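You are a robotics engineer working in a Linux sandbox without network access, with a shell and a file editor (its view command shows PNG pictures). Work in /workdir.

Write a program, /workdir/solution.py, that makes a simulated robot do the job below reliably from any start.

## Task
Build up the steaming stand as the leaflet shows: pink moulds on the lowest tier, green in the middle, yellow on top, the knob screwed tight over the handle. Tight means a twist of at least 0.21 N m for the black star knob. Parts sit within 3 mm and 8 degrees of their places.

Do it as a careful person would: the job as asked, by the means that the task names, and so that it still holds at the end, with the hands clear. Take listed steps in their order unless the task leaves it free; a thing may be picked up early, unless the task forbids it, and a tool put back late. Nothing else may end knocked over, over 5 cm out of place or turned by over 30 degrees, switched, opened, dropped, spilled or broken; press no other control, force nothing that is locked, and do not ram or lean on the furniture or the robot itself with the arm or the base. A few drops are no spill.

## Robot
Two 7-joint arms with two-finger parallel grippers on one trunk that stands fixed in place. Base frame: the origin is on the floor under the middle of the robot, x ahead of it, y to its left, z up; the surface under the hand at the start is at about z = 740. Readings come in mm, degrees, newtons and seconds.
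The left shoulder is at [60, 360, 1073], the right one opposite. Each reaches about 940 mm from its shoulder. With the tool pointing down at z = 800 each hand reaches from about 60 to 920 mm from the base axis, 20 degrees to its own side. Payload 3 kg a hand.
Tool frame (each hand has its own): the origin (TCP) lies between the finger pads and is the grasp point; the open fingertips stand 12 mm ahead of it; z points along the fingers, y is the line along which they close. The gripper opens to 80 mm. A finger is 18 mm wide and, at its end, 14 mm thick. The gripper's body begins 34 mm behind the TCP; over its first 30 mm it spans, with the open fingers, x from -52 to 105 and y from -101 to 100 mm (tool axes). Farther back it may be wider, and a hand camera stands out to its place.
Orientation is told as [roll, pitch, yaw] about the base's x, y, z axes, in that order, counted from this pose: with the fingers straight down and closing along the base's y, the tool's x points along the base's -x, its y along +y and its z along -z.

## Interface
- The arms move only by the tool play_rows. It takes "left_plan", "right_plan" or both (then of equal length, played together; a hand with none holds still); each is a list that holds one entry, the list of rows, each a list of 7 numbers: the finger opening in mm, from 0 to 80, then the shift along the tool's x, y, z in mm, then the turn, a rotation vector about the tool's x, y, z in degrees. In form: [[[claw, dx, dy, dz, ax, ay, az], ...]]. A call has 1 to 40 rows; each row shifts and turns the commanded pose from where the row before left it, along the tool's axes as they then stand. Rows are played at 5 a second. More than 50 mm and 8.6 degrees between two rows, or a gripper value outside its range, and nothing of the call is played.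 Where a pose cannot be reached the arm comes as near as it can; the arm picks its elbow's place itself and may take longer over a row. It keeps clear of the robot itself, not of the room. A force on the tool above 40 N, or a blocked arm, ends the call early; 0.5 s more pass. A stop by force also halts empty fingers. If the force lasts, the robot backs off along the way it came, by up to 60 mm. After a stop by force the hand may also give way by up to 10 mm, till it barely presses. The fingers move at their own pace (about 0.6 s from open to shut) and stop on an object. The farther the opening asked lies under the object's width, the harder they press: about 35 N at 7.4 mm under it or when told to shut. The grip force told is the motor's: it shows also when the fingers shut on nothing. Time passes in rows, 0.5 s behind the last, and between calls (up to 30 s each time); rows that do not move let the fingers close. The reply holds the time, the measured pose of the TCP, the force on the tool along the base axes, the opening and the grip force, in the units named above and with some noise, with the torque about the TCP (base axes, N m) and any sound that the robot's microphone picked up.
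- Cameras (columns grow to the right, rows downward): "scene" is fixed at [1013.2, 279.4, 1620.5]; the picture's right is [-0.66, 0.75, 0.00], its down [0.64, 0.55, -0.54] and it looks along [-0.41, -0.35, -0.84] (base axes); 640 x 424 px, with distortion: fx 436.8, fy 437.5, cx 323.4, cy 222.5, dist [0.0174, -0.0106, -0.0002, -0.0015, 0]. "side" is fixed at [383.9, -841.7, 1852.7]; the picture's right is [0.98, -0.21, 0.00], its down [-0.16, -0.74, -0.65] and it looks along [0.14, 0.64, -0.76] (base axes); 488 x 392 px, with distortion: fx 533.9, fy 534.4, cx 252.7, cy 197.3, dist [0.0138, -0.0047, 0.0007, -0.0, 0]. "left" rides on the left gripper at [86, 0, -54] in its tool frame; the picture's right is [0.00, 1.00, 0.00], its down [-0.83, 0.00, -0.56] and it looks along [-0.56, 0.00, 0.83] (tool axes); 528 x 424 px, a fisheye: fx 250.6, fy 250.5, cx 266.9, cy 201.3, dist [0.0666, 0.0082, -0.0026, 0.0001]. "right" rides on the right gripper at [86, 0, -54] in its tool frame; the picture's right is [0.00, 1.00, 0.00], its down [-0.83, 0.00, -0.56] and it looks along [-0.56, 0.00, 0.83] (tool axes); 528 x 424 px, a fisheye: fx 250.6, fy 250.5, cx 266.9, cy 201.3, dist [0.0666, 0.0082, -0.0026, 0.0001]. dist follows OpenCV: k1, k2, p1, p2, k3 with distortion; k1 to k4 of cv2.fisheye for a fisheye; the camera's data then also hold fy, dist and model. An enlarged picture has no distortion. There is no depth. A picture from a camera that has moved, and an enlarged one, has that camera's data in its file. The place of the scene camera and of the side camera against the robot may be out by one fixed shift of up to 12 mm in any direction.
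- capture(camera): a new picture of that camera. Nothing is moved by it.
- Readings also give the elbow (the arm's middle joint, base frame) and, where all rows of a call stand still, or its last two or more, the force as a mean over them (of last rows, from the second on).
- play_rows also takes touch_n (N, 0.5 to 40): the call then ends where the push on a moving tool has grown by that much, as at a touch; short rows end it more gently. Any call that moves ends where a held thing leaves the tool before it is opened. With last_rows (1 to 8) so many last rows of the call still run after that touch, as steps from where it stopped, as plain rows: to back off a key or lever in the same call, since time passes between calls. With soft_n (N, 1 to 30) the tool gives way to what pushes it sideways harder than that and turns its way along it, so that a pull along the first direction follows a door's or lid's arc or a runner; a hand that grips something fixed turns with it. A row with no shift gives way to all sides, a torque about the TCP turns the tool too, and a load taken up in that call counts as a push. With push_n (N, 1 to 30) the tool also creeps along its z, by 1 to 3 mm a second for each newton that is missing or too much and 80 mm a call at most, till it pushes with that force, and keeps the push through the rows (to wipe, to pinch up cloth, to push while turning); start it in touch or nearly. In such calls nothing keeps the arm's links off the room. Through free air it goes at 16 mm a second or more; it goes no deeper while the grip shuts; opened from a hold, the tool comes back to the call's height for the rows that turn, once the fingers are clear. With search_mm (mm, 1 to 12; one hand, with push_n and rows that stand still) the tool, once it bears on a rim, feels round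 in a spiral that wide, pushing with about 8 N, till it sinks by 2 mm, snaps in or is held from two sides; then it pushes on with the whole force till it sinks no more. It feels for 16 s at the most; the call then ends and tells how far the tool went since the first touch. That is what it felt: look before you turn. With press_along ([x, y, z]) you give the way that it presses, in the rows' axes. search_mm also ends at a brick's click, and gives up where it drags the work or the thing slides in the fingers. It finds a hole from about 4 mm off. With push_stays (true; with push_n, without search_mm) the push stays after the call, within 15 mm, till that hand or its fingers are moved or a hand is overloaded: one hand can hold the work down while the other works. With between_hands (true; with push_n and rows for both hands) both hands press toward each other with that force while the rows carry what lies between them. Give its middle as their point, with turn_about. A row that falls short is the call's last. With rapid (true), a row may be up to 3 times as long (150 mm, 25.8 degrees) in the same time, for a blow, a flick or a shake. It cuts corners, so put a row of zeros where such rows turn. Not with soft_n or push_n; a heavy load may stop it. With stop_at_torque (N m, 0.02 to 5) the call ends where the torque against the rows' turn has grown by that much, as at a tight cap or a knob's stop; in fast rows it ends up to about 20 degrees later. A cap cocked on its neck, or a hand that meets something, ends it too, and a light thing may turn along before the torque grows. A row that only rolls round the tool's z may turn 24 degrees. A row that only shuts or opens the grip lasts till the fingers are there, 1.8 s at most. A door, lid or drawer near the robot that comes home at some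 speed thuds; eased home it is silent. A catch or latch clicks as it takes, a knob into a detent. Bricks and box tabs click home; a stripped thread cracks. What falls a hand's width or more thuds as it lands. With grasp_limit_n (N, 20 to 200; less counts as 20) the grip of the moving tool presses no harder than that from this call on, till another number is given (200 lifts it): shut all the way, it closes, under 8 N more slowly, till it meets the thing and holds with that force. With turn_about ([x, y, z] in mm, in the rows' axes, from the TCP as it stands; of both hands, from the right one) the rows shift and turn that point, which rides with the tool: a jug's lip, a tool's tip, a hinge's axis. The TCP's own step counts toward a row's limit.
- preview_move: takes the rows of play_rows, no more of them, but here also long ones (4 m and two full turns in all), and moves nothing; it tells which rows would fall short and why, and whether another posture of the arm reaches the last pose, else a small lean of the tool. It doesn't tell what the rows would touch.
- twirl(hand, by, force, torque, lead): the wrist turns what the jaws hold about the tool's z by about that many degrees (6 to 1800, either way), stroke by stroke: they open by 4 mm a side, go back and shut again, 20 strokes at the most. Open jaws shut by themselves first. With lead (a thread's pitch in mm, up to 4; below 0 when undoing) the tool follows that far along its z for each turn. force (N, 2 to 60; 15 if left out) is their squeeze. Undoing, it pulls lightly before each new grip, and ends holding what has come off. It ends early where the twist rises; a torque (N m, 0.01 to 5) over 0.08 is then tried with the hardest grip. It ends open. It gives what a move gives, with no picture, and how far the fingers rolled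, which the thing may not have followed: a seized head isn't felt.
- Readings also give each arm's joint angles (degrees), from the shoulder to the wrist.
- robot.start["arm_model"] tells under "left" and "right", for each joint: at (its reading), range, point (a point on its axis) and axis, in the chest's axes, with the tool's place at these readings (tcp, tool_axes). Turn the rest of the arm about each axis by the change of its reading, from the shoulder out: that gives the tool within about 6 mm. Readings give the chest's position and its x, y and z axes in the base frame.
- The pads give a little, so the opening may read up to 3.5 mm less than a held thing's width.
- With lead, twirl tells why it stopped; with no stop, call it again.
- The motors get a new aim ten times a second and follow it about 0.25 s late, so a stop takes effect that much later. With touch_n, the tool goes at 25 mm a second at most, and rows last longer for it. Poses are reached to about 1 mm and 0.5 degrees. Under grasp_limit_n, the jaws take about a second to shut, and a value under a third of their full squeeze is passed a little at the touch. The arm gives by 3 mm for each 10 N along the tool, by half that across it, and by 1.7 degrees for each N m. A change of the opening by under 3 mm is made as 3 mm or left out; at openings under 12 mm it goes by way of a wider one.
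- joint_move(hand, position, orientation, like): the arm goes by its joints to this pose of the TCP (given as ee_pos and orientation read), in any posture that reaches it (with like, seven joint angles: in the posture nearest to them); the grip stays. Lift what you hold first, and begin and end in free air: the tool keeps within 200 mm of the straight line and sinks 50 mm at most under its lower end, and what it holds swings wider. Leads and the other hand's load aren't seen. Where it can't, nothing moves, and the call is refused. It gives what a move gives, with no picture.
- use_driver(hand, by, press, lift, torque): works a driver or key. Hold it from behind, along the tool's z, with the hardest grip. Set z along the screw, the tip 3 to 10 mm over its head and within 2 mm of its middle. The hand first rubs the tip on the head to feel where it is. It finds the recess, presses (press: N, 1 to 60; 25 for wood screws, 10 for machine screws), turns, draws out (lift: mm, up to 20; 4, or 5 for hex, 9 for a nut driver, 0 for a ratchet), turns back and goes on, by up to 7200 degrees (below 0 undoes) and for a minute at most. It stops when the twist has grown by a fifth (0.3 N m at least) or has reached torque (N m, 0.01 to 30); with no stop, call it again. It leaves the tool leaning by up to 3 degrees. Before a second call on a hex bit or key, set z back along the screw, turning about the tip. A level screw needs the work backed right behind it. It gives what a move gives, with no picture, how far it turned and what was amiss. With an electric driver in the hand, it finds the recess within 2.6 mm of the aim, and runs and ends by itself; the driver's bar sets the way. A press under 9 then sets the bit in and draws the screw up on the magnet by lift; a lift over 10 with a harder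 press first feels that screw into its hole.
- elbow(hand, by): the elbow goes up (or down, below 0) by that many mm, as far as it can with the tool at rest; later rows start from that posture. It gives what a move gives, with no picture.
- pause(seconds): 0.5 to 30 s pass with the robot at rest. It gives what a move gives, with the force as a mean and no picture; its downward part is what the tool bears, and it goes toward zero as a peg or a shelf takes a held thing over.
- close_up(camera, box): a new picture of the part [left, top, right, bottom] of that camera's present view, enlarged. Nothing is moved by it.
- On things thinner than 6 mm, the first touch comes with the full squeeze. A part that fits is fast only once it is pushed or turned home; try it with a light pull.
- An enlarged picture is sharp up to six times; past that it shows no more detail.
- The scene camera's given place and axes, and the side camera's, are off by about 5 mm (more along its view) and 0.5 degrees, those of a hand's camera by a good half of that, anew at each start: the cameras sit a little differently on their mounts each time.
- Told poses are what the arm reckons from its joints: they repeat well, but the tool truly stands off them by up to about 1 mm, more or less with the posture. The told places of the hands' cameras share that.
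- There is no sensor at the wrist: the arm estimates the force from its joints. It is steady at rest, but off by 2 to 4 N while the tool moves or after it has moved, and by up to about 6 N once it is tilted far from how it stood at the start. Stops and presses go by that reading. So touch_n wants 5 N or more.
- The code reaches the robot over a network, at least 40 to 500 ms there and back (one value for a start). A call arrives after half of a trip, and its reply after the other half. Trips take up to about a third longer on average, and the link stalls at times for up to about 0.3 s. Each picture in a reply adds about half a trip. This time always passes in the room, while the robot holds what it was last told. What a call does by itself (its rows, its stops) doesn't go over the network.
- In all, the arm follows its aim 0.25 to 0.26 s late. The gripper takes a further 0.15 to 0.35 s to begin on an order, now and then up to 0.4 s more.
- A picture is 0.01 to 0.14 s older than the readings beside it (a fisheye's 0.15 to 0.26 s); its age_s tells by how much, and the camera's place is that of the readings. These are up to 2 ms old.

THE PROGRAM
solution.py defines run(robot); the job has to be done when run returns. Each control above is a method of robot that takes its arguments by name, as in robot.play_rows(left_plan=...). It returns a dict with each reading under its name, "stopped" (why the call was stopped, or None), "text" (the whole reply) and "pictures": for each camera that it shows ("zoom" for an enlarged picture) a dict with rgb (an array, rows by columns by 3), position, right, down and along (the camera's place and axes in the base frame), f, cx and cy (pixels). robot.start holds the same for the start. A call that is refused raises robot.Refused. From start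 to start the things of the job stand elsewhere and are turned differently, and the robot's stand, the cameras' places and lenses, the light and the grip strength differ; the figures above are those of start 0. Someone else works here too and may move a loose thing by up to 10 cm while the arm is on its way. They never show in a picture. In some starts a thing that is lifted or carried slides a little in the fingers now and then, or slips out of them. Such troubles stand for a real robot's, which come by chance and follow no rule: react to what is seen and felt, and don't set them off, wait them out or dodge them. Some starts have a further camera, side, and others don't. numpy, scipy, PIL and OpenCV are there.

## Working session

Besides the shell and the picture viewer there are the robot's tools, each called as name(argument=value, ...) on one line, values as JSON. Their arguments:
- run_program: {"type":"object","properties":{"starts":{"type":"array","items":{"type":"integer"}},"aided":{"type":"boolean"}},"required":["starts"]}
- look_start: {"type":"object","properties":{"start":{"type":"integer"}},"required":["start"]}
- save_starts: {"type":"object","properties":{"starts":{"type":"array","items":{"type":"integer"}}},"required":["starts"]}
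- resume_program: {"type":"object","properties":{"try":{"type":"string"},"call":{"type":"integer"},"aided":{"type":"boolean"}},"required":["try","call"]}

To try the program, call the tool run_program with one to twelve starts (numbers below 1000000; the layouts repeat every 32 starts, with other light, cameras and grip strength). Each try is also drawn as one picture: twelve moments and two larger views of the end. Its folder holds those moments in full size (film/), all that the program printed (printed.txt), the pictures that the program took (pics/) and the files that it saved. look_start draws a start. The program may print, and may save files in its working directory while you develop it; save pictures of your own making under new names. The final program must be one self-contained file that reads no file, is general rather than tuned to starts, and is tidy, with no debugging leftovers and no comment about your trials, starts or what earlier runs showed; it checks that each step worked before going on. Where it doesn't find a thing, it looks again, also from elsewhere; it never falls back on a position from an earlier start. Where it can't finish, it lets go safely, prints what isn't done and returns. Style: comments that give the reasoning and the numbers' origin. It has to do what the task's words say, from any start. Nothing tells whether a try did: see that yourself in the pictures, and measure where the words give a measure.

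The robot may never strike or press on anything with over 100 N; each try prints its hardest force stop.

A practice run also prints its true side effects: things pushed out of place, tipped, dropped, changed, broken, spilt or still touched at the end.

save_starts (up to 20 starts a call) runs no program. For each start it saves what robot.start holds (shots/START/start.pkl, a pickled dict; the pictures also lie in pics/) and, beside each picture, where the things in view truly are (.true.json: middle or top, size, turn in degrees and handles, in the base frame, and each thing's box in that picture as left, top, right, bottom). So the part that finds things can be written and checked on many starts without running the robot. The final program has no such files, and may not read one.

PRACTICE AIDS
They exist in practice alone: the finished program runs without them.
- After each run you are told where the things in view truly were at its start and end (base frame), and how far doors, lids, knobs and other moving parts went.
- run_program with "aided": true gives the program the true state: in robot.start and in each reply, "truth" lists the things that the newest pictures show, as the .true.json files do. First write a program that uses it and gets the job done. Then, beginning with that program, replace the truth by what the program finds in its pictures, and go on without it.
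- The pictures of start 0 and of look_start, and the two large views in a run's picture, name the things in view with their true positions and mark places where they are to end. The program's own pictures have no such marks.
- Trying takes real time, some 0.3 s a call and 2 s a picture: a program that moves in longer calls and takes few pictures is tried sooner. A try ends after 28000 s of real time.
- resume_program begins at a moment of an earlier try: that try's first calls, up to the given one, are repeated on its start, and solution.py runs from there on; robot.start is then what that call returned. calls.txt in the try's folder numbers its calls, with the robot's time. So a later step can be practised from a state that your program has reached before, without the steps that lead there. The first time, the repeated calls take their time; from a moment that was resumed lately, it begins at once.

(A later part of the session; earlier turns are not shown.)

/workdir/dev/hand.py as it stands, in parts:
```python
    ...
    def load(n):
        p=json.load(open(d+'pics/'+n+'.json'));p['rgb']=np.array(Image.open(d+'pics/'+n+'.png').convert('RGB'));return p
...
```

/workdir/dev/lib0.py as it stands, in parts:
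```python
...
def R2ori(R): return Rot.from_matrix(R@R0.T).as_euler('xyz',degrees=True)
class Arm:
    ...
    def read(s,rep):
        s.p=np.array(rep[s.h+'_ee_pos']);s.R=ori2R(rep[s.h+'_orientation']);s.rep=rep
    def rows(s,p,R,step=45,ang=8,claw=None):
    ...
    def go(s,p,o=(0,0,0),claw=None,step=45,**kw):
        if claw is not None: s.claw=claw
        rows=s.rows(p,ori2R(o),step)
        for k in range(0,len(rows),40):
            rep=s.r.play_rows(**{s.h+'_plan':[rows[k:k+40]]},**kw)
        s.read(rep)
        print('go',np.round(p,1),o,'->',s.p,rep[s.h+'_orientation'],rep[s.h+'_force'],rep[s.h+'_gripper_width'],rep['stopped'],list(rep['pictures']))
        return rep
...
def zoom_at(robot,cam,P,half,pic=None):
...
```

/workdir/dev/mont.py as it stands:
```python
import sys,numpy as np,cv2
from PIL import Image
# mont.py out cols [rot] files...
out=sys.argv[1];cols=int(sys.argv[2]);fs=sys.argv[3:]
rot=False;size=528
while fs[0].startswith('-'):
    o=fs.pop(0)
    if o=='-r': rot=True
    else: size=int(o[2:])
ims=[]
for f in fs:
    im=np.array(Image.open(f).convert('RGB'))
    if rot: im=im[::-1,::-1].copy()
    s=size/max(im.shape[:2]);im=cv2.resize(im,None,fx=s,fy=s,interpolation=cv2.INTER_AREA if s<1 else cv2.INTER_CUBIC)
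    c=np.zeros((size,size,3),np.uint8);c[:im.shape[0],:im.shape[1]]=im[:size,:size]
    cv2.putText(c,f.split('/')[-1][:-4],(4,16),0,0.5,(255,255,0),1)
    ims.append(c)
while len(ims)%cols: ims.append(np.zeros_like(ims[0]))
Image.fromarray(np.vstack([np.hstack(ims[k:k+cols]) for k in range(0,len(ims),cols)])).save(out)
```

View /workdir/view/a.png

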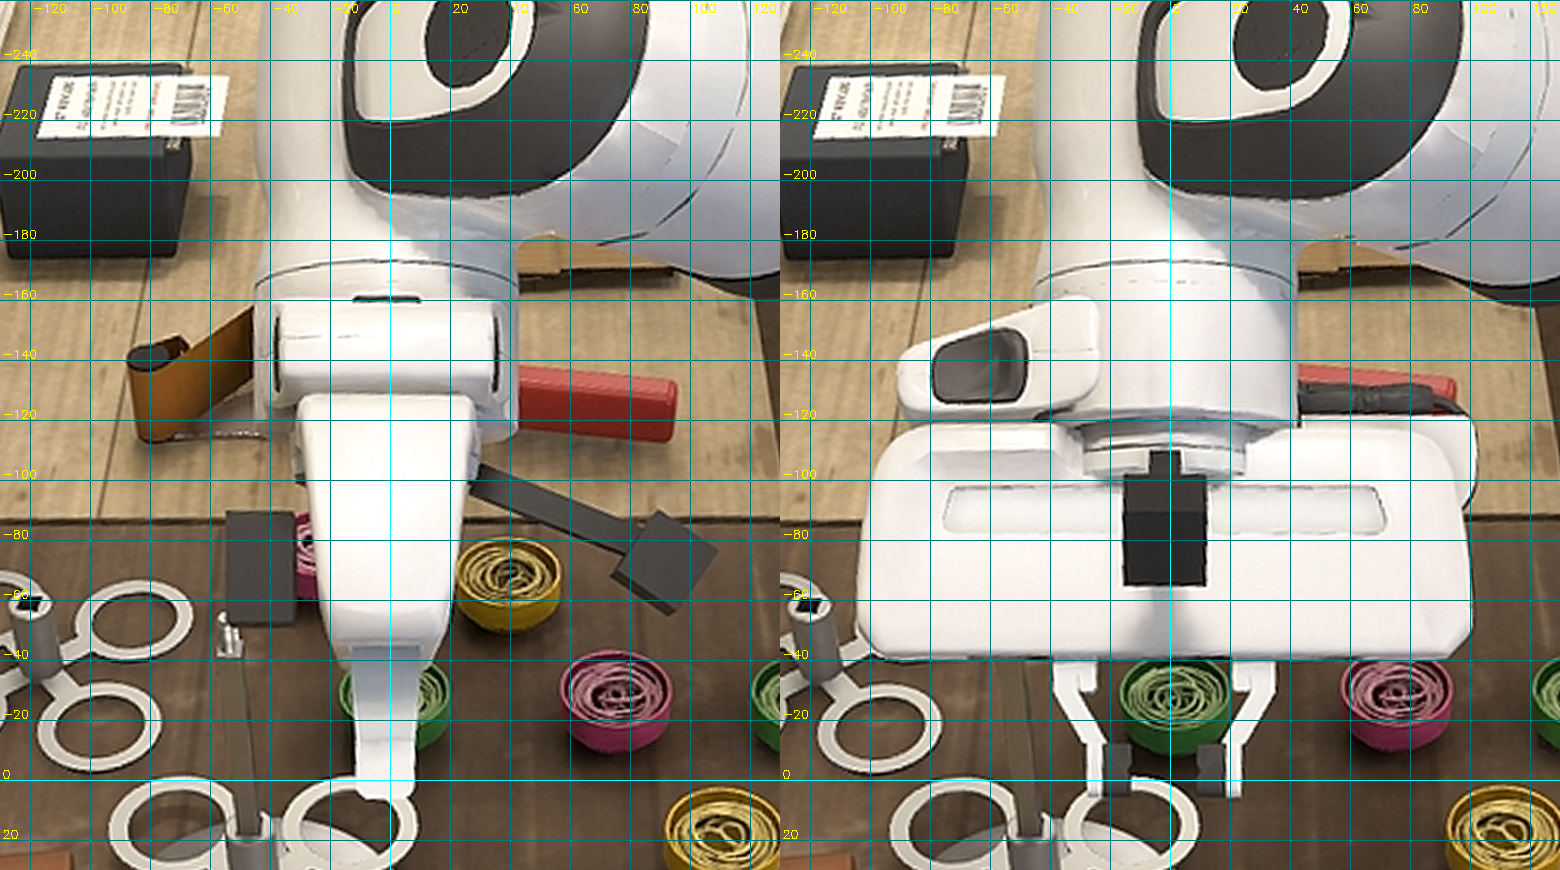

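```bash
cd /workdir; cat dev/lib0.py > solution.py; cat >> solution.py <<'E'
def run(robot):
    L=Arm(robot,'left');A=Arm(robot,'right')
    sc=robot.start['pictures']['scene']
    r=L.go([450,500,1050])
    A.go([467,-249,900])
    def raw(rows,**kw):
        rep=robot.play_rows(right_plan=[rows],**kw);A.read(rep)
        print('raw',rows[0],len(rows),A.p,rep['right_orientation'],rep['right_force'],rep['right_gripper_width'],rep['right_grip_force'],rep['stopped'],rep['clock']);return rep
    for k in range(3): raw([[80,0,0,0,0,0,0]])
    for k in range(4): raw([[80,0.5,0,0,0,0,0]])
    for k in range(4): raw([[80,0,0.3,0,0,0,0]])
    for k in range(2): raw([[80,0,0,0.3,0,0,0]])
    raw([[80,0,0,0,0,0,0]]*5)
    P=np.array([620,-330,1130.])
    v=P-sc['position'];v/=np.linalg.norm(v)
    x=np.array([-1.,0,0]);x-=v*(x@v);x/=np.linalg.norm(x)
    R=np.stack([x,v,np.cross(x,v)],1)
    R2=R@Rot.from_euler('z',90,degrees=True).as_matrix()
    def show(name,p,z,yaw,off,half):
        A.go([p[0],p[1],1000],(0,0,yaw),claw=80)
        A.go([p[0],p[1],z+30],(0,0,yaw))
        A.go([p[0],p[1],z],(0,0,yaw),step=10)
        print(raw([[80,0,0,0,0,0,0]]*4)['text'])
        A.claw=0;print(raw([[0,0,0,0,0,0,0]],grasp_limit_n=25)['text'])
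        A.go([p[0],p[1],1000],(0,0,yaw))
        raw([[0,0,0,0,0,0,0]]*5)
        robot.capture(camera='right')
        for k,RR in enumerate((R2,Rot.from_rotvec(x*np.radians(-35)).as_matrix()@R2)):
            r=A.go(P,R2ori(RR))
            zz=zoom_at(robot,'scene',P+RR[:,2]*off,half,sc)
            pickle.dump((r,zz),open(f'{name}{k}.pkl','wb'))
        A.go([p[0],p[1],1000],(0,0,yaw))
        A.go([p[0],p[1],z+0.5],(0,0,yaw))
        raw([[80,0,0,0,0,0,0]]);A.claw=80
        A.go([p[0],p[1],1000],(0,0,yaw))
    show('mould',[467,-249],764,0,10,36)
    show('tier',[892,-195],782,0,25,50)
    show('handle',[851,-52],754,-6,8,45)
E
```

```text
(no output)
```

run_program(starts=[4], aided=true)

```text
start 4: the program ran to its end; ended at 84 s after 64 calls; force stops 0; side effects: none; picture: runs/006_start4/film.png
truly, at the start (base frame, mm): steaming stand base middle [706.0, -80.0, 837.0], turned -90.0 degrees; pink nest mould middle [540.0, 56.0, 753.0], turned -47.0 degrees; pink nest mould middle [654.0, -336.0, 753.0], turned 122.0 degrees; pink nest mould middle [689.0, 168.0, 753.0], turned 175.0 degrees; pink nest mould middle [476.0, -147.0, 753.0], turned 173.0 degrees; steaming tier middle [832.0, 97.0, 763.0], turned -84.0 degrees; green nest mould middle [447.0, 53.0, 753.0], turned 96.0 degrees; green nest mould middle [821.0, -353.0, 753.0], turned 6.0 degrees; green nest mould middle [467.0, -249.0, 753.0], turned 25.0 degrees; green nest mould middle [648.0, 54.0, 753.0], turned 146.0 degrees; steaming tier middle [892.0, -195.0, 763.0], turned -86.0 degrees; yellow nest mould middle [592.0, 144.0, 753.0], turned -76.0 degrees; yellow nest mould middle [623.0, -208.0, 753.0], turned -110.0 degrees; yellow nest mould middle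 [747.0, -215.0, 753.0], turned 53.0 degrees; yellow nest mould middle [495.0, -38.0, 753.0], turned -166.0 degrees; wooden lifting handle middle [851.0, -52.0, 747.0], turned -6.0 degrees
truly, at the end (base frame, mm): steaming stand base middle [706.0, -80.0, 837.0], turned -90.0 degrees; pink nest mould middle [540.0, 56.0, 753.0], turned -47.0 degrees; pink nest mould middle [654.0, -336.0, 753.0], turned 122.0 degrees; pink nest mould middle [689.0, 168.0, 753.0], turned 175.0 degrees; pink nest mould middle [476.0, -147.0, 753.0], turned 173.0 degrees; steaming tier middle [832.0, 97.0, 763.0], turned -84.0 degrees; green nest mould middle [447.0, 53.0, 753.0], turned 96.0 degrees; green nest mould middle [821.0, -353.0, 753.0], turned 6.0 degrees; green nest mould middle [515.0, -506.0, 753.0], turned -132.0 degrees; green nest mould middle [648.0, 54.0, 753.0], turned 146.0 degrees; steaming tier middle [892.0, -195.0, 763.0], turned -86.0 degrees; yellow nest mould middle [592.0, 144.0, 753.0], turned -76.0 degrees; yellow nest mould middle [623.0, -208.0, 753.0], turned -110.0 degrees; yellow nest mould middle [747.0, -215.0, 753.0], turned 53.0 degrees; yellow nest mould middle [495.0, -38.0, 753.0], turned -166.0 degrees; wooden lifting handle middle [851.0, -52.0, 747.0], turned -6.0 degrees
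6, -169.9, 925.7]
right_orientation: [-0.8, -1.0, -11.1]
right_force: [2.1, -0.5, 1.6]
right_mean force: [2.07, -0.47, 1.59]
right_moment: [0.3, 0.32, -0.19]
right_gripper_width: 80.0
right_grip_force: 0.1
right_joint angles: [15.0, 73.0, -4.9, 22.5, 3.5, 84.0, 24.4]
right_elbow: [376.9, -282.0, 1087.1]
right joints allow a turn about the tool's z of: [90.0, -240.0]
chest position: [0.1, 0.0, 1073.0]
chest axes: [[1.0, 0.0, 0.0], [0.0, 1.0, 0.0], [0.0, 0.0, 1.0]]
raw [0, 0, 0, 0, 0, 0, 0] 1 [ 843.6 -170.   925.7] [-0.8, -1.0, -11.1] [2.1, -0.4, 1.6] 0.0 16.6 None 69.1
clock: 69.1
left_ee_pos: [449.5, 499.4, 1050.2]
left_orientation: [0.0, 0.0, 0.0]
left_force: [-0.5, 0.7, -1.1]
left_mean force: [-0.53, 0.77, -1.07]
left_moment: [-0.12, -0.08, 0.0]
left_gripper_width: 80.0
left_grip_force: 0.0
left_joint angles: [-1.9, -22.9, -17.0, 144.8, -7.8, 57.5, -13.4]
left_elbow: [9.0, 382.0, 1395.1]
right_ee_pos: [843.6, -170.0, 925.7]
right_orientation: [-0.8, -1.0, -11.1]
right_force: [2.1, -0.4, 1.6]
right_mean force: [2.09, -0.45, 1.59]
right_moment: [0.28, 0.32, -0.19]
right_gripper_width: 0.0
right_grip_force: 16.6
right_joint angles: [15.0, 73.0, -4.9, 22.5, 3.5, 84.0, 24.4]
right_elbow: [376.9, -282.0, 1087.1]
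right joints allow a turn about the tool's z of: [90.0, -240.0]
chest position: [0.1, 0.0, 1073.0]
chest axes: [[1.0, 0.0, 0.0], [0.0, 1.0, 0.0], [0.0, 0.0, 1.0]]
go [ 851  -52 1000] (0, 0, -6) -> [ 842.9 -167.   927.7] [-0.9, -1.0, -11.1] [0.5, -0.7, 1.1] 0.0 None []
raw [0, 0, 0, 0, 0, 0, 0] 5 [ 842.9 -167.   927.8] [-0.8, -1.0, -11.1] [0.3, -0.8, 1.2] 0.0 17.2 None 71.5
go [ 620. -330. 1130.] [  0.71471503 -45.15769382 -91.00793753] -> [ 620.6 -331.1 1129.3] [0.7, -45.0, -90.7] [-1.1, 0.8, 1.0] 0.0 None []
zoom scene [243, 172, 333, 262] 4.70 times; it has an f, cx and cy of its own (422, 640, 3) 2332.2
go [ 620. -330. 1130.] [  0.51200868 -10.15952549 -90.59147085] -> [ 620.3 -329.8 1131.4] [0.6, -10.1, -90.4] [1.4, -0.1, 1.9] 0.0 None []
zoom scene [243, 170, 333, 260] 4.70 times; it has an f, cx and cy of its own (422, 640, 3) 2332.2
go [ 851  -52 1000] (0, 0, -6) -> [ 809.1 -103.9 1022.3] [-1.0, -1.5, -21.3] [-0.4, 0.3, 0.8] 0.0 None []
go [851.  -52.  754.5] (0, 0, -6) -> [817.3 -91.8 955.2] [-1.0, -1.4, -17.7] [0.0, -1.0, 1.0] 0.0 None []
raw [80, 0, 0, 0, 0, 0, 0] 1 [817.3 -91.7 955.5] [-1.0, -1.4, -17.7] [0.0, -0.9, 1.5] 79.6 0.2 None 83.0
go [ 851  -52 1000] (0, 0, -6) -> [817.1 -91.  956.7] [-1.0, -1.4, -17.7] [0.3, 0.7, 0.8] 79.6 None []
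```

```bash
cd /workdir; grep -E '^(go|raw|zoom)|sound|heard' runs/006_start4/printed.txt | cut -c1-220; python3 dev/mont.py view/a.png 3 runs/006_start4/pics/0{[1-9],0[1-9]}*.png 2>&1 | tail -1; ls runs/006_start4/pics/*.png
```

```text
go [ 450  500 1050] (0, 0, 0) -> [ 449.6  500.  1050.5] [-0.2, -0.1, 0.0] [0.4, 0.0, -1.1] 80.0 None []
go [ 467 -249  900] (0, 0, 0) -> [ 466.4 -249.1  899.8] [0.1, 0.0, 0.1] [-0.1, 0.4, 1.3] 80.0 None []
raw [80, 0, 0, 0, 0, 0, 0] 1 [ 466.8 -248.9  900. ] [0.0, 0.0, 0.1] [0.0, 1.1, 1.4] 80.0 0.1 None 4.6
raw [80, 0, 0, 0, 0, 0, 0] 1 [ 466.8 -249.   900. ] [0.0, 0.0, 0.1] [0.1, 1.2, 1.3] 80.0 0.1 None 5.5
raw [80, 0, 0, 0, 0, 0, 0] 1 [ 466.8 -249.   900. ] [0.0, 0.0, 0.1] [0.1, 1.1, 1.4] 80.0 0.1 None 6.3
raw [80, 0.5, 0, 0, 0, 0, 0] 1 [ 466.8 -249.   900. ] [0.0, 0.0, 0.1] [0.1, 1.2, 1.3] 80.0 0.0 None 7.1
raw [80, 0.5, 0, 0, 0, 0, 0] 1 [ 466.  -249.   899.8] [0.0, 0.0, 0.1] [0.3, 1.5, 1.7] 80.0 0.1 None 7.9
raw [80, 0.5, 0, 0, 0, 0, 0] 1 [ 466.1 -249.   899.9] [0.0, 0.0, 0.1] [0.3, 1.6, 1.7] 80.0 0.0 None 8.7
raw [80, 0.5, 0, 0, 0, 0, 0] 1 [ 464.8 -248.8  899.9] [0.0, 0.0, 0.1] [1.4, 1.2, 1.6] 80.0 0.0 None 9.5
raw [80, 0, 0.3, 0, 0, 0, 0] 1 [ 464.9 -248.8  899.9] [0.0, 0.0, 0.1] [1.4, 1.2, 1.5] 80.0 0.1 None 10.4
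raw [80, 0, 0.3, 0, 0, 0, 0] 1 [ 464.8 -248.8  899.9] [0.0, 0.0, 0.1] [1.3, 1.2, 1.6] 80.0 0.0 None 11.2
raw [80, 0, 0.3, 0, 0, 0, 0] 1 [ 465.  -247.8  899.9] [0.0, 0.0, 0.1] [1.4, -0.4, 1.6] 80.0 0.1 None 12.0
raw [80, 0, 0.3, 0, 0, 0, 0] 1 [ 464.9 -247.9  899.8] [0.0, 0.0, 0.1] [1.3, -0.5, 1.6] 80.0 0.1 None 12.8
raw [80, 0, 0, 0.3, 0, 0, 0] 1 [ 464.9 -247.9  899.8] [0.0, 0.0, 0.1] [1.3, -0.5, 1.6] 80.0 0.1 None 13.7
raw [80, 0, 0, 0.3, 0, 0, 0] 1 [ 465.  -247.8  899.8] [0.0, 0.0, 0.1] [1.4, -0.5, 1.6] 80.0 0.1 None 14.5
raw [80, 0, 0, 0, 0, 0, 0] 5 [ 465.  -247.8  899.8] [0.0, 0.0, 0.1] [1.3, -0.5, 1.6] 80.0 0.1 None 16.1
go [ 467 -249 1000] (0, 0, 0) -> [ 466.7 -248.7  999.3] [0.0, -0.1, 0.0] [2.0, -1.7, -0.3] 80.0 None []
go [ 467 -249  794] (0, 0, 0) -> [ 466.6 -249.1  794.6] [0.0, 0.1, 0.1] [-0.4, -0.1, 2.0] 80.0 None []
go [ 467 -249  764] (0, 0, 0) -> [ 467.  -249.5  763.8] [0.0, 0.0, -0.4] [0.6, 0.0, 2.0] 80.0 None []
raw [80, 0, 0, 0, 0, 0, 0] 4 [ 467.  -249.6  763.8] [0.0, 0.0, -0.4] [0.7, -0.1, 2.2] 80.0 0.1 None 22.0
raw [0, 0, 0, 0, 0, 0, 0] 1 [ 467.  -249.5  763.9] [0.0, 0.0, -0.4] [0.8, -0.2, 2.1] 52.9 20.6 None 23.7
go [ 467 -249 1000] (0, 0, 0) -> [ 466.7 -249.3 1000.1] [0.1, 0.1, 0.2] [0.2, -1.1, 1.2] 52.9 None []
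raw [0, 0, 0, 0, 0, 0, 0] 5 [ 467.1 -249.4  999.8] [0.1, 0.1, 0.1] [0.4, -1.7, 0.7] 52.9 21.3 None 27.3
go [ 620. -330. 1130.] [  0.71471503 -45.15769382 -91.00793753] -> [ 565.2 -301.4 1084.3] [-9.4, -29.4, -53.8] [-0.8, 1.8, 1.2] 41.8 stopped in row 9 (right hand): the held thing left the tool; the commanded pose is now 
zoom scene [252, 183, 324, 255] 5.88 times; it has an f, cx and cy of its own (422, 640, 3) 2917.4
go [ 620. -330. 1130.] [  0.51200868 -10.15952549 -90.59147085] -> [ 619.5 -329.5 1130.3] [0.2, -10.0, -90.7] [-0.3, -1.2, 0.4] 0.0 None []
zoom scene [252, 181, 324, 253] 5.87 times; it has an f, cx and cy of its own (422, 640, 3) 2913.9
go [ 467 -249 1000] (0, 0, 0) -> [ 468.6 -250.4  998.5] [-0.1, -0.4, 0.7] [0.7, -1.0, 1.2] 0.0 None []
go [ 467.  -249.   764.5] (0, 0, 0) -> [ 466.  -249.8  764.5] [-0.2, 0.0, -0.7] [0.5, 0.0, 1.2] 0.0 None []
raw [80, 0, 0, 0, 0, 0, 0] 1 [ 466.2 -249.6  764.4] [-0.2, -0.1, -0.7] [-0.5, -0.2, 0.7] 80.0 0.1 None 37.9
go [ 467 -249 1000] (0, 0, 0) -> [ 467.2 -249.2 1000.5] [0.0, 0.2, 0.0] [0.9, -0.9, -0.3] 80.0 None []
go [ 892 -195 1000] (0, 0, 0) -> [ 838.1 -200.1  999.4] [0.0, 0.1, 0.0] [1.2, 1.3, 0.7] 80.0 None []
go [ 892 -195  812] (0, 0, 0) -> [ 842.  -200.5  980.4] [0.1, 0.0, 0.5] [1.1, 0.2, 0.3] 80.0 None []
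go [ 892 -195  782] (0, 0, 0) -> [ 845.2 -200.2  961.3] [0.1, -0.1, 0.5] [0.2, 0.5, 1.8] 80.0 None []
raw [80, 0, 0, 0, 0, 0, 0] 4 [ 845.2 -200.1  961.4] [0.1, -0.1, 0.5] [0.2, 0.3, 2.0] 80.0 0.0 None 46.5
raw [0, 0, 0, 0, 0, 0, 0] 1 [ 845.1 -200.1  961.3] [0.1, -0.1, 0.1] [0.7, 0.3, 1.6] 0.0 13.1 None 48.3
go [ 892 -195 1000] (0, 0, 0) -> [ 845.  -200.   962.6] [0.1, -0.1, 0.1] [0.9, -1.0, 0.6] 0.0 None []
raw [0, 0, 0, 0, 0, 0, 0] 5 [ 845.  -200.   962.5] [0.1, -0.1, 0.1] [0.8, -0.9, 0.4] 0.0 11.9 None 50.9
go [ 620. -330. 1130.] [  0.71471503 -45.15769382 -91.00793753] -> [ 620.1 -330.4 1129.9] [1.4, -45.1, -91.4] [0.0, 0.4, 0.2] 0.0 None []
zoom scene [239, 184, 339, 284] 4.23 times; it has an f, cx and cy of its own (422, 640, 3) 2100.0
go [ 620. -330. 1130.] [  0.51200868 -10.15952549 -90.59147085] -> [ 621.1 -330.1 1129.7] [0.2, -10.1, -90.3] [0.0, 0.8, 2.0] 0.0 None []
zoom scene [239, 179, 339, 279] 4.23 times; it has an f, cx and cy of its own (422, 640, 3) 2098.2
go [ 892 -195 1000] (0, 0, 0) -> [ 841.2 -221.1 1023. ] [-1.3, -1.8, -16.6] [0.0, 1.0, 1.0] 0.0 None []
go [ 892.  -195.   782.5] (0, 0, 0) -> [ 849.2 -215.5  972.7] [-0.9, -1.2, -13.4] [-0.7, 0.3, 1.2] 0.0 None []
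raw [80, 0, 0, 0, 0, 0, 0] 1 [ 849.2 -216.   972.4] [-0.9, -1.2, -13.5] [1.2, -0.5, 1.3] 80.0 0.0 None 62.0
go [ 892 -195 1000] (0, 0, 0) -> [ 849.2 -216.   973.3] [-0.9, -1.2, -13.0] [0.7, -0.7, 0.6] 80.0 None []
go [ 851  -52 1000] (0, 0, -6) -> [ 846.8 -206.3  974.7] [-0.9, -1.1, -12.5] [0.5, -0.3, 1.0] 80.0 None []
go [851 -52 784] (0, 0, -6) -> [ 845.  -181.3  941.8] [-0.9, -0.9, -11.6] [1.0, 0.5, 1.4] 80.0 None []
go [851 -52 754] (0, 0, -6) -> [ 843.6 -170.   925.6] [-0.9, -1.0, -11.1] [2.0, -0.6, 1.5] 80.0 None []
raw [80, 0, 0, 0, 0, 0, 0] 4 [ 843.6 -169.9  925.7] [-0.8, -1.0, -11.1] [2.1, -0.5, 1.6] 80.0 0.1 None 67.3
raw [0, 0, 0, 0, 0, 0, 0] 1 [ 843.6 -170.   925.7] [-0.8, -1.0, -11.1] [2.1, -0.4, 1.6] 0.0 16.6 None 69.1
go [ 851  -52 1000] (0, 0, -6) -> [ 842.9 -167.   927.7] [-0.9, -1.0, -11.1] [0.5, -0.7, 1.1] 0.0 None []
raw [0, 0, 0, 0, 0, 0, 0] 5 [ 842.9 -167.   927.8] [-0.8, -1.0, -11.1] [0.3, -0.8, 1.2] 0.0 17.2 None 71.5
go [ 620. -330. 1130.] [  0.71471503 -45.15769382 -91.00793753] -> [ 620.6 -331.1 1129.3] [0.7, -45.0, -90.7] [-1.1, 0.8, 1.0] 0.0 None []
zoom scene [243, 172, 333, 262] 4.70 times; it has an f, cx and cy of its own (422, 640, 3) 2332.2
go [ 620. -330. 1130.] [  0.51200868 -10.15952549 -90.59147085] -> [ 620.3 -329.8 1131.4] [0.6, -10.1, -90.4] [1.4, -0.1, 1.9] 0.0 None []
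zoom scene [243, 170, 333, 260] 4.70 times; it has an f, cx and cy of its own (422, 640, 3) 2332.2
go [ 851  -52 1000] (0, 0, -6) -> [ 809.1 -103.9 1022.3] [-1.0, -1.5, -21.3] [-0.4, 0.3, 0.8] 0.0 None []
go [851.  -52.  754.5] (0, 0, -6) -> [817.3 -91.8 955.2] [-1.0, -1.4, -17.7] [0.0, -1.0, 1.0] 0.0 None []
raw [80, 0, 0, 0, 0, 0, 0] 1 [817.3 -91.7 955.5] [-1.0, -1.4, -17.7] [0.0, -0.9, 1.5] 79.6 0.2 None 83.0
go [ 851  -52 1000] (0, 0, -6) -> [817.1 -91.  956.7] [-1.0, -1.4, -17.7] [0.3, 0.7, 0.8] 79.6 None []
FileNotFoundError: [Errno 2] No such file or directory: 'runs/006_start4/pics/00[1-9]*.png'
runs/006_start4/pics/000_left.png
runs/006_start4/pics/000_right.png
runs/006_start4/pics/000_scene.png
runs/006_start4/pics/000_side.png
runs/006_start4/pics/028_right.png
runs/006_start4/pics/031_zoom.png
runs/006_start4/pics/033_zoom.png
runs/006_start4/pics/049_right.png
runs/006_start4/pics/051_zoom.png
runs/006_start4/pics/054_zoom.png
runs/006_start4/pics/068_right.png
runs/006_start4/pics/071_zoom.png
runs/006_start4/pics/073_zoom.png
```

View /workdir/runs/006_start4/film.png

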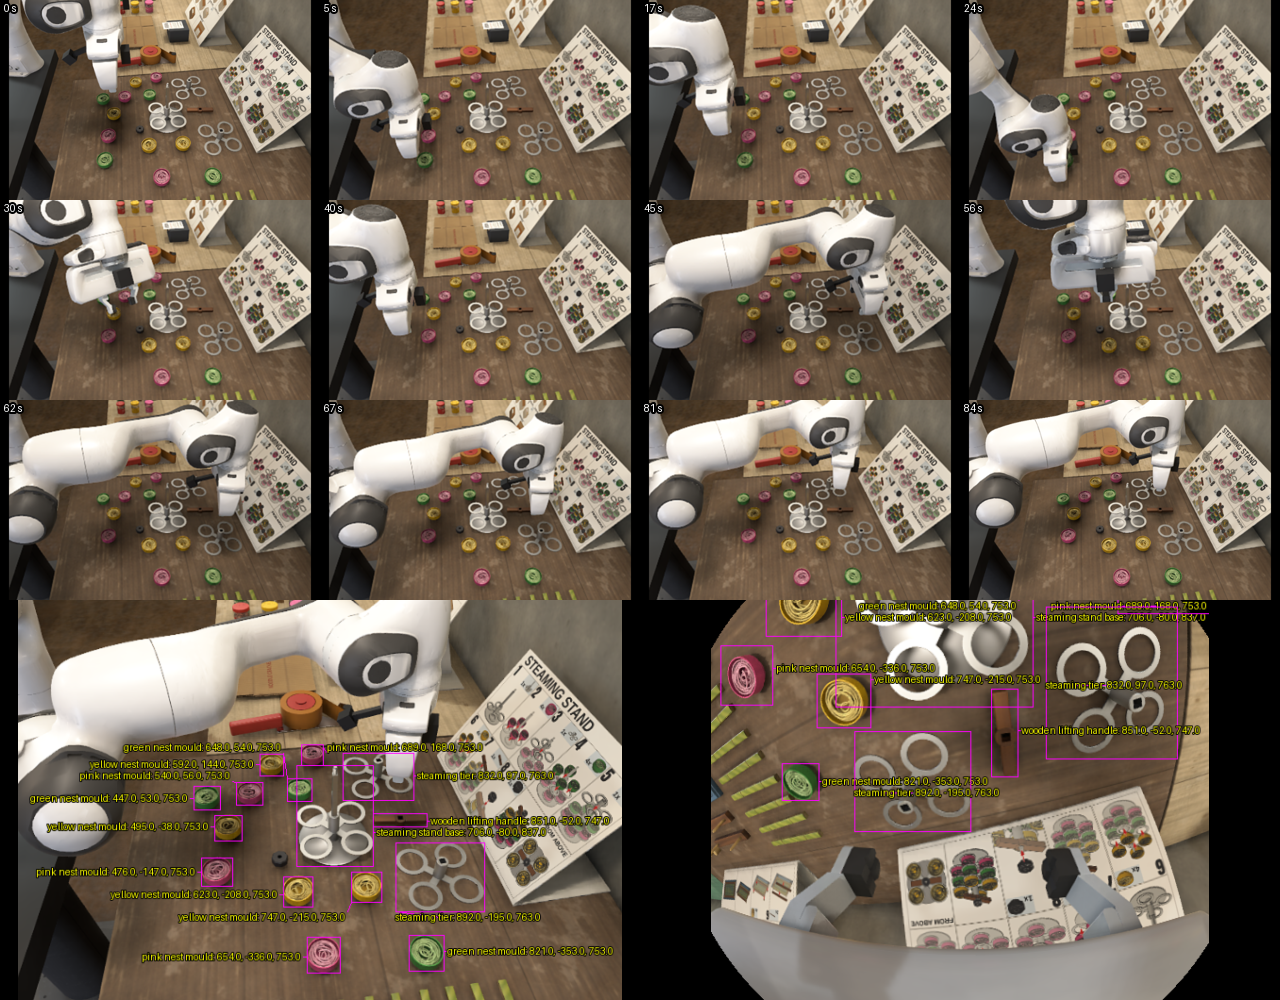

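```bash
cd /workdir; grep -n -i -B1 -A3 'left the tool' runs/006_start4/printed.txt | cut -c1-300; python3 - <<'E'
import json,glob,pickle,numpy as np
import matplotlib
E
python3 - <<'E'
import json,glob,pickle,numpy as np,cv2
from PIL import Image
tiles=[]
allm=[]
for i in range(32):
    seen={}
    for f in glob.glob(f'/workdir/shots/{i}/pics/*.true.json'):
        for t in json.load(open(f))['things']:
            seen[(t['name'],tuple(t['centre']))]=t
    json.dump(list(seen.values()),open(f'/workdir/shots/{i}/truth.json','w'))
    s=0.3
    im=np.zeros((230,240,3),np.uint8)+40
    def q(x,y): return (int((350-y)*s*0.9+5),int((1000-x)*s))
    for t in seen.values():
        x,y,_=t['centre'];n=t['name']
        if 'mould' in n:
            c={'pink':(255,100,180),'gree':(60,220,60),'yell':(240,210,40)}[n[:4]]
            cv2.circle(im,q(x,y),8,c,-1)
            dl=np.hypot(x-60,y-360);dr=np.hypot(x-60,y+360)
            allm.append((x,y,min(dl,dr),i))
        elif 'handle' in n:
            a=np.radians(t['yaw']);d=55*np.array([np.cos(a),np.sin(a)])
            cv2.line(im,q(x+d[0],y+d[1]),q(x-d[0],y-d[1]),(180,100,50),4)
        else:
            for k in range(4):
                a=np.radians(t['yaw']+45+90*k)
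                cv2.circle(im,q(x+56.6*np.cos(a),y+56.6*np.sin(a)),8,(255,255,255) if 'base' in n else (140,140,140),2)
    cv2.putText(im,str(i),(3,15),0,0.5,(0,255,255),1);im[0]=0;im[:,0]=0
    tiles.append(im)
Image.fromarray(np.vstack([np.hstack(tiles[k:k+8]) for k in range(0,32,8)])).save('/workdir/view/a.png')
a=np.array(allm);print(a.min(0),a.max(0));print(a[np.argsort(-a[:,2])[:15]].round())
E
```

```text
67-raw [0, 0, 0, 0, 0, 0, 0] 5 [ 467.1 -249.4  999.8] [0.1, 0.1, 0.1] [0.4, -1.7, 0.7] 52.9 21.3 None 27.3
68:go [ 620. -330. 1130.] [  0.71471503 -45.15769382 -91.00793753] -> [ 565.2 -301.4 1084.3] [-9.4, -29.4, -53.8] [-0.8, 1.8, 1.2] 41.8 stopped in row 9 (right hand): the held thing left the tool; the commanded pose is now the measured one []
69-zoom scene [252, 183, 324, 255] 5.88 times; it has an f, cx and cy of its own (422, 640, 3) 2917.4
70-go [ 620. -330. 1130.] [  0.51200868 -10.15952549 -90.59147085] -> [ 619.5 -329.5 1130.3] [0.2, -10.0, -90.7] [-0.3, -1.2, 0.4] 0.0 None []
71-zoom scene [252, 181, 324, 253] 5.87 times; it has an f, cx and cy of its own (422, 640, 3) 2913.9
[ 351.         -414.          329.83783895    0.        ] [931.         357.         877.91856114  31.        ]
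[[ 931. -250.  878.    5.]
 [ 878.   62.  871.    7.]
 [ 898.  201.  853.   10.]
 [ 907. -404.  848.   16.]
 [ 900. -258.  846.   14.]
 [ 880.  208.  834.   20.]
 [ 881.  233.  831.   22.]
 [ 881. -238.  830.   28.]
 [ 819.  -28.  828.    2.]
 [ 877. -243.  825.   30.]
 [ 881. -289.  824.   15.]
 [ 873.  226.  824.    2.]
 [ 811.  -21.  824.    3.]
 [ 877.  305.  819.   25.]
 [ 865.  216.  818.   21.]]Traceback (most recent call last):
  File "<stdin>", line 2, in <module>
ModuleNotFoundError: No module named 'matplotlib'
```

View /workdir/view/a.png

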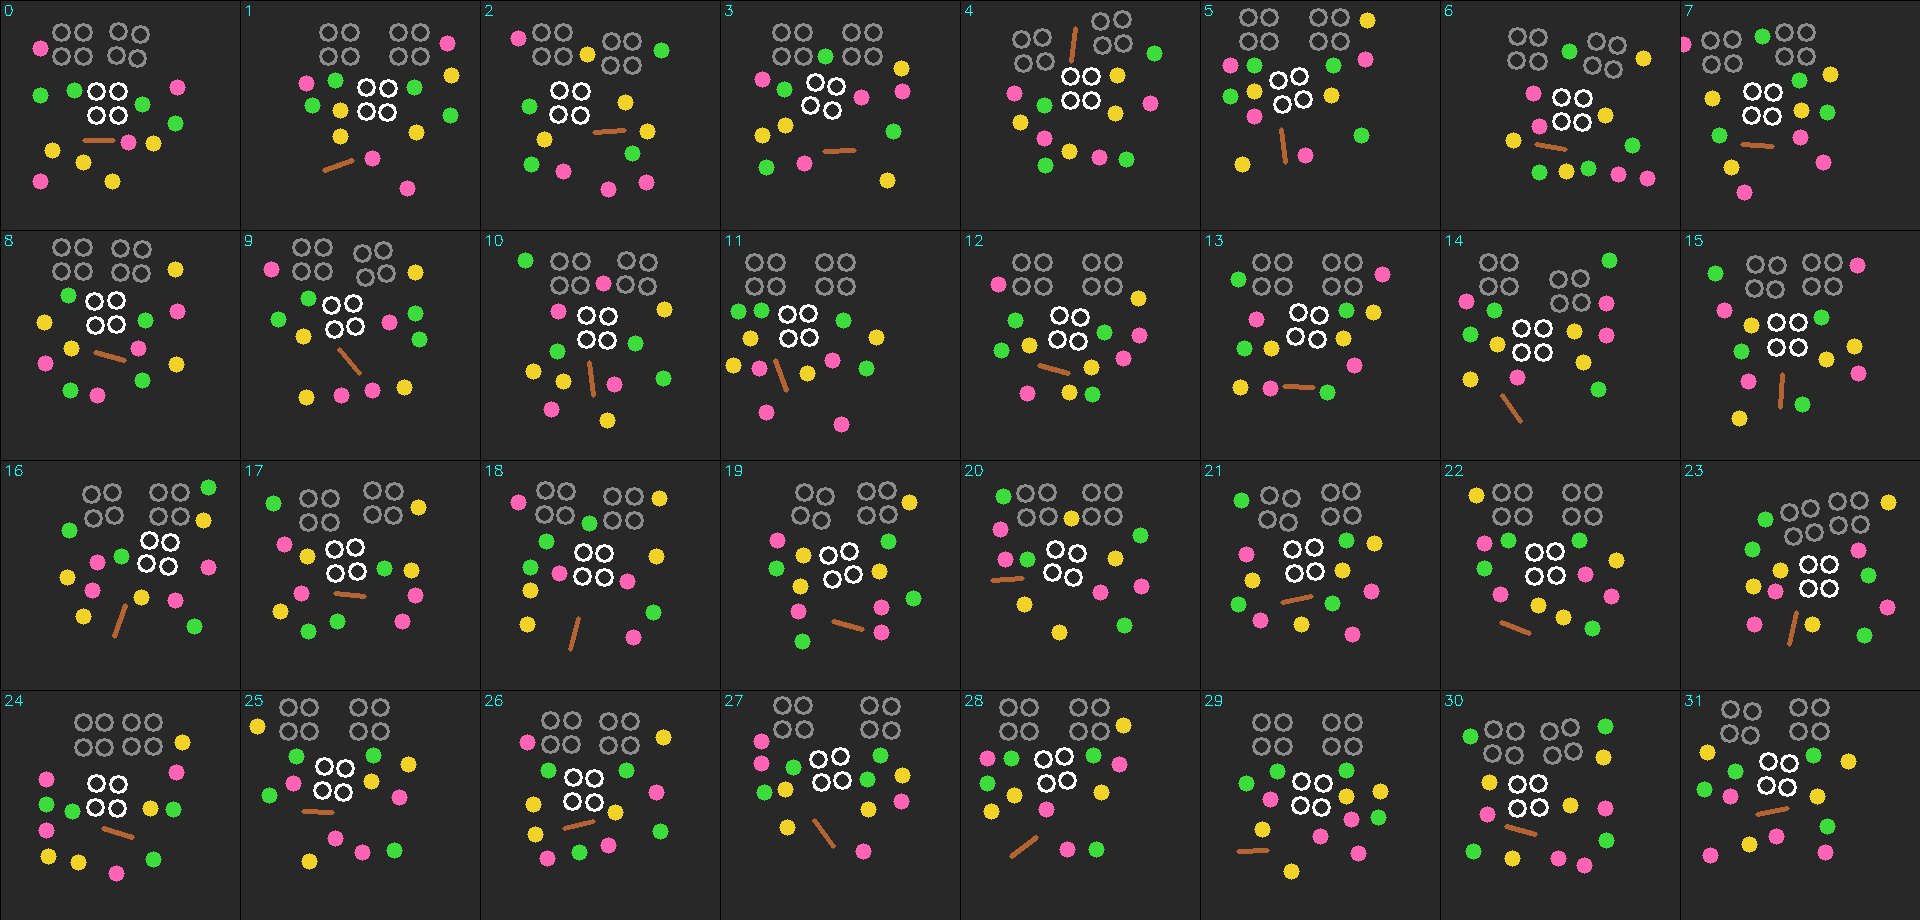

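```bash
cd /workdir; cat >> dev/lib0.py <<'E'
def leanR(az,tilt,top=True):
    """fingers point toward azimuth az, tilt from vertical; top: camera on the upper side"""
    a,t=np.radians(az),np.radians(tilt)
    f=np.array([np.cos(a),np.sin(a),0]);up=np.array([0,0,1.])
    z=f*np.sin(t)-up*np.cos(t);x=f*np.cos(t)+up*np.sin(t)
    if not top: x=-x
    return np.stack([x,np.cross(z,x),z],1)
CAM=np.array([86.,0,-54]);ALONG=np.array([-0.5612,0,0.8277])
def camview(target,dist,az,elev):
    """tool pose whose camera looks at target from dist, looking toward azimuth az, down by elev"""
    R=leanR(az,90-elev-34.14,top=False)
    c=np.array(target,float)-R@ALONG*dist
    return c-R@CAM,R
E
cat dev/lib0.py > solution.py; cat >> solution.py <<'E'
def run(robot):
    L=Arm(robot,'left');A=Arm(robot,'right')
    L.go([450,500,1050])
    log=[]
    def view(name,T,dist,az,elev,size):
        p,R=camview(T,dist,az,elev)
        print(robot.preview_move(right_plan=[A.rows(p,R)[:40]])['text'])
        r=A.go(p,R2ori(R)); print(r['right_joint angles'])
        pic=robot.capture(camera='right')['pictures']['right']
        z=zoom_at(robot,'right',T,max(40,250*size/2/dist),pic)
        log.append((name,r,z))
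    A.go([380,-249,1000],(0,-45,0))
    view('mould',[467,-249,753],170,0,14,70)
    A.go([380,-249,1000],(0,-45,0))
    view('mould',[467,-249,766],170,0,50,70)
    view('mould',[467,-249,766],170,0,88,70)
    view('knob',[586,-128,750],170,0,88,50)
    view('knob',[586,-128,750],170,0,50,50)
    A.go([450,-128,1000],(0,-45,0))
    view('knob',[586,-128,750],200,-10,25,50)
    A.go([450,-128,1050],(0,-45,0))
    view('stud',[706,-80,925],170,0,5,50)
    view('stud',[706,-80,925],170,40,30,50)
    view('stud',[706,-80,925],170,20,75,50)
    view('stand',[706,-80,790],300,20,75,180)
    view('stand',[706,-80,790],300,0,50,180)
    A.go([450,-128,1050],(0,-45,0))
    view('stand',[706,-80,790],300,0,20,180)
    view('hub',[706,-80,790],300,0,20,80)
    A.go([450,-128,1050],(0,-45,0))
    A.go([600,-250,1050],(0,-20,0))
    view('tier',[892,-195,770],250,-5,50,180)
    view('tierhub',[892,-195,786],150,-5,50,50)
    A.go([750,-195,1050],(0,-20,0))
    view('handle',[851,-52,750],300,20,60,130)
    view('handlehub',[851,-52,750],300,20,60,40)
    pickle.dump(log,open('log.pkl','wb'))
E
```

```text
(no output)
```

run_program(starts=[4], aided=true)

```text
start 4: the program ran to its end; ended at 52 s after 77 calls; force stops 0; side effects: none; picture: runs/007_start4/film.png
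truly, at the start (base frame, mm): steaming stand base middle [706.0, -80.0, 837.0], turned -90.0 degrees; pink nest mould middle [540.0, 56.0, 753.0], turned -47.0 degrees; pink nest mould middle [654.0, -336.0, 753.0], turned 122.0 degrees; pink nest mould middle [689.0, 168.0, 753.0], turned 175.0 degrees; pink nest mould middle [476.0, -147.0, 753.0], turned 173.0 degrees; steaming tier middle [832.0, 97.0, 763.0], turned -84.0 degrees; green nest mould middle [447.0, 53.0, 753.0], turned 96.0 degrees; green nest mould middle [821.0, -353.0, 753.0], turned 6.0 degrees; green nest mould middle [467.0, -249.0, 753.0], turned 25.0 degrees; green nest mould middle [648.0, 54.0, 753.0], turned 146.0 degrees; steaming tier middle [892.0, -195.0, 763.0], turned -86.0 degrees; yellow nest mould middle [592.0, 144.0, 753.0], turned -76.0 degrees; yellow nest mould middle [623.0, -208.0, 753.0], turned -110.0 degrees; yellow nest mould middle [747.0, -215.0, 753.0], turned 53.0 degrees; yellow nest mould middle [495.0, -38.0, 753.0], turned -166.0 degrees; wooden lifting handle middle [851.0, -52.0, 747.0], turned -6.0 degrees
truly, at the end (base frame, mm): steaming stand base middle [708.0, -78.0, 837.0], turned -90.0 degrees; pink nest mould middle [540.0, 56.0, 753.0], turned -47.0 degrees; pink nest mould middle [654.0, -336.0, 753.0], turned 122.0 degrees; pink nest mould middle [689.0, 168.0, 753.0], turned 175.0 degrees; pink nest mould middle [476.0, -147.0, 753.0], turned 173.0 degrees; steaming tier middle [832.0, 97.0, 763.0], turned -84.0 degrees; green nest mould middle [447.0, 53.0, 753.0], turned 96.0 degrees; green nest mould middle [821.0, -353.0, 753.0], turned 6.0 degrees; green nest mould middle [467.0, -249.0, 753.0], turned 25.0 degrees; green nest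 mould middle [648.0, 54.0, 753.0], turned 146.0 degrees; steaming tier middle [892.0, -195.0, 763.0], turned -86.0 degrees; yellow nest mould middle [592.0, 144.0, 753.0], turned -76.0 degrees; yellow nest mould middle [623.0, -208.0, 753.0], turned -110.0 degrees; yellow nest mould middle [747.0, -215.0, 753.0], turned 53.0 degrees; yellow nest mould middle [495.0, -38.0, 753.0], turned -166.0 degrees; wooden lifting handle middle [851.0, -52.0, 747.0], turned -6.0 degrees
imes; it has an f, cx and cy of its own (528, 528, 3) 838.3
go [ 450 -128 1050] (0, -45, 0) -> [ 450.8 -128.  1050.1] [-0.2, -44.8, -0.1] [0.2, 2.4, 0.3] 80.0 None []
every row is in reach
go [525.4 -80.  899.2] [  0.   -35.86   0.  ] -> [525.3 -79.9 900. ] [-0.1, -36.0, 0.1] [0.9, 1.1, 1.7] 80.0 None []
[18.6, 11.8, 9.9, 135.6, -90.5, 17.9, 112.8]
zoom right [191, 125, 341, 275] 3.35 times; it has an f, cx and cy of its own (528, 528, 3) 839.6
every row is in reach
go [525.4 -80.  899.2] [  0.   -35.86   0.  ] -> [525.3 -79.8 899. ] [-0.1, -36.0, 0.1] [0.8, 2.5, 0.9] 80.0 None []
[18.6, 11.9, 9.9, 135.6, -90.7, 17.8, 113.0]
zoom right [225, 160, 305, 240] 6.51 times; it has an f, cx and cy of its own (528, 528, 3) 1631.6
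go [ 450 -128 1050] (0, -45, 0) -> [ 450.6 -129.2 1049. ] [0.4, -44.6, -0.1] [2.3, 1.4, -0.4] 80.0 None []
go [ 600 -250 1050] (0, -20, 0) -> [ 599.3 -249.9 1051. ] [0.0, -20.2, 0.1] [1.6, 0.6, 0.5] 80.0 None []
every row is in reach
go [ 822.6 -188.9  916.6] [-3.97569335e-16 -5.86000000e+00 -5.00000000e+00] -> [ 822.5 -189.9  918.3] [-0.4, -5.8, -5.2] [0.5, 1.2, 1.2] 80.0 None []
[25.0, 51.4, -18.8, 66.6, 14.5, 58.9, 12.0]
zoom right [178, 110, 358, 290] 2.73 times; it has an f, cx and cy of its own (528, 528, 3) 683.7
right hand would fall short: row 2 (row 2: the arm is stretched; short by 22.0 mm and 0.0 degrees; no clear posture reaches the last pose from here; it does with the tool turned by [-3.0, -30.0, 0.0] degrees about the base axes)
go [ 886.7 -194.5  856. ] [-3.97569335e-16 -5.86000000e+00 -5.00000000e+00] -> [ 870.2 -193.5  868.6] [0.1, -5.9, -4.9] [-0.4, 0.1, 2.3] 80.0 None []
[16.0, 76.6, -15.0, 26.4, 13.5, 72.2, 14.5]
zoom right [224, 165, 307, 248] 6.25 times; it has an f, cx and cy of its own (528, 528, 3) 1566.2
go [ 750 -195 1050] (0, -20, 0) -> [ 750.9 -194.4 1051.1] [0.1, -19.8, -0.1] [0.8, 1.5, 0.2] 80.0 None []
every row is in reach
go [787.  -75.3 949.7] [-1.59027734e-15  4.14000000e+00  2.00000000e+01] -> [786.8 -75.7 950.4] [-0.1, 3.7, 20.0] [1.1, 0.0, 0.2] 80.0 None []
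[25.9, 59.2, -10.3, 43.7, 8.9, 81.4, -1.3]
zoom right [213, 145, 321, 254] 4.72 times; it has an f, cx and cy of its own (528, 528, 3) 1183.1
every row is in reach
go [787.  -75.3 949.7] [-1.59027734e-15  4.14000000e+00  2.00000000e+01] -> [787.1 -76.1 949.6] [0.1, 4.1, 20.0] [-0.6, 0.5, 1.0] 80.0 None []
[25.5, 60.2, -10.1, 41.8, 9.0, 82.6, -1.3]
zoom right [226, 161, 306, 241] 6.50 times; it has an f, cx and cy of its own (528, 528, 3) 1629.2
```

```bash
cd /workdir; python3 dev/mont.py view/a.png 4 -r -s480 $(ls runs/007_start4/pics/*zoom.png | head -8);  python3 dev/mont.py view/b.png 3 -r $(ls runs/007_start4/pics/*zoom.png | tail -n +9)
```

```text
(no output)
```

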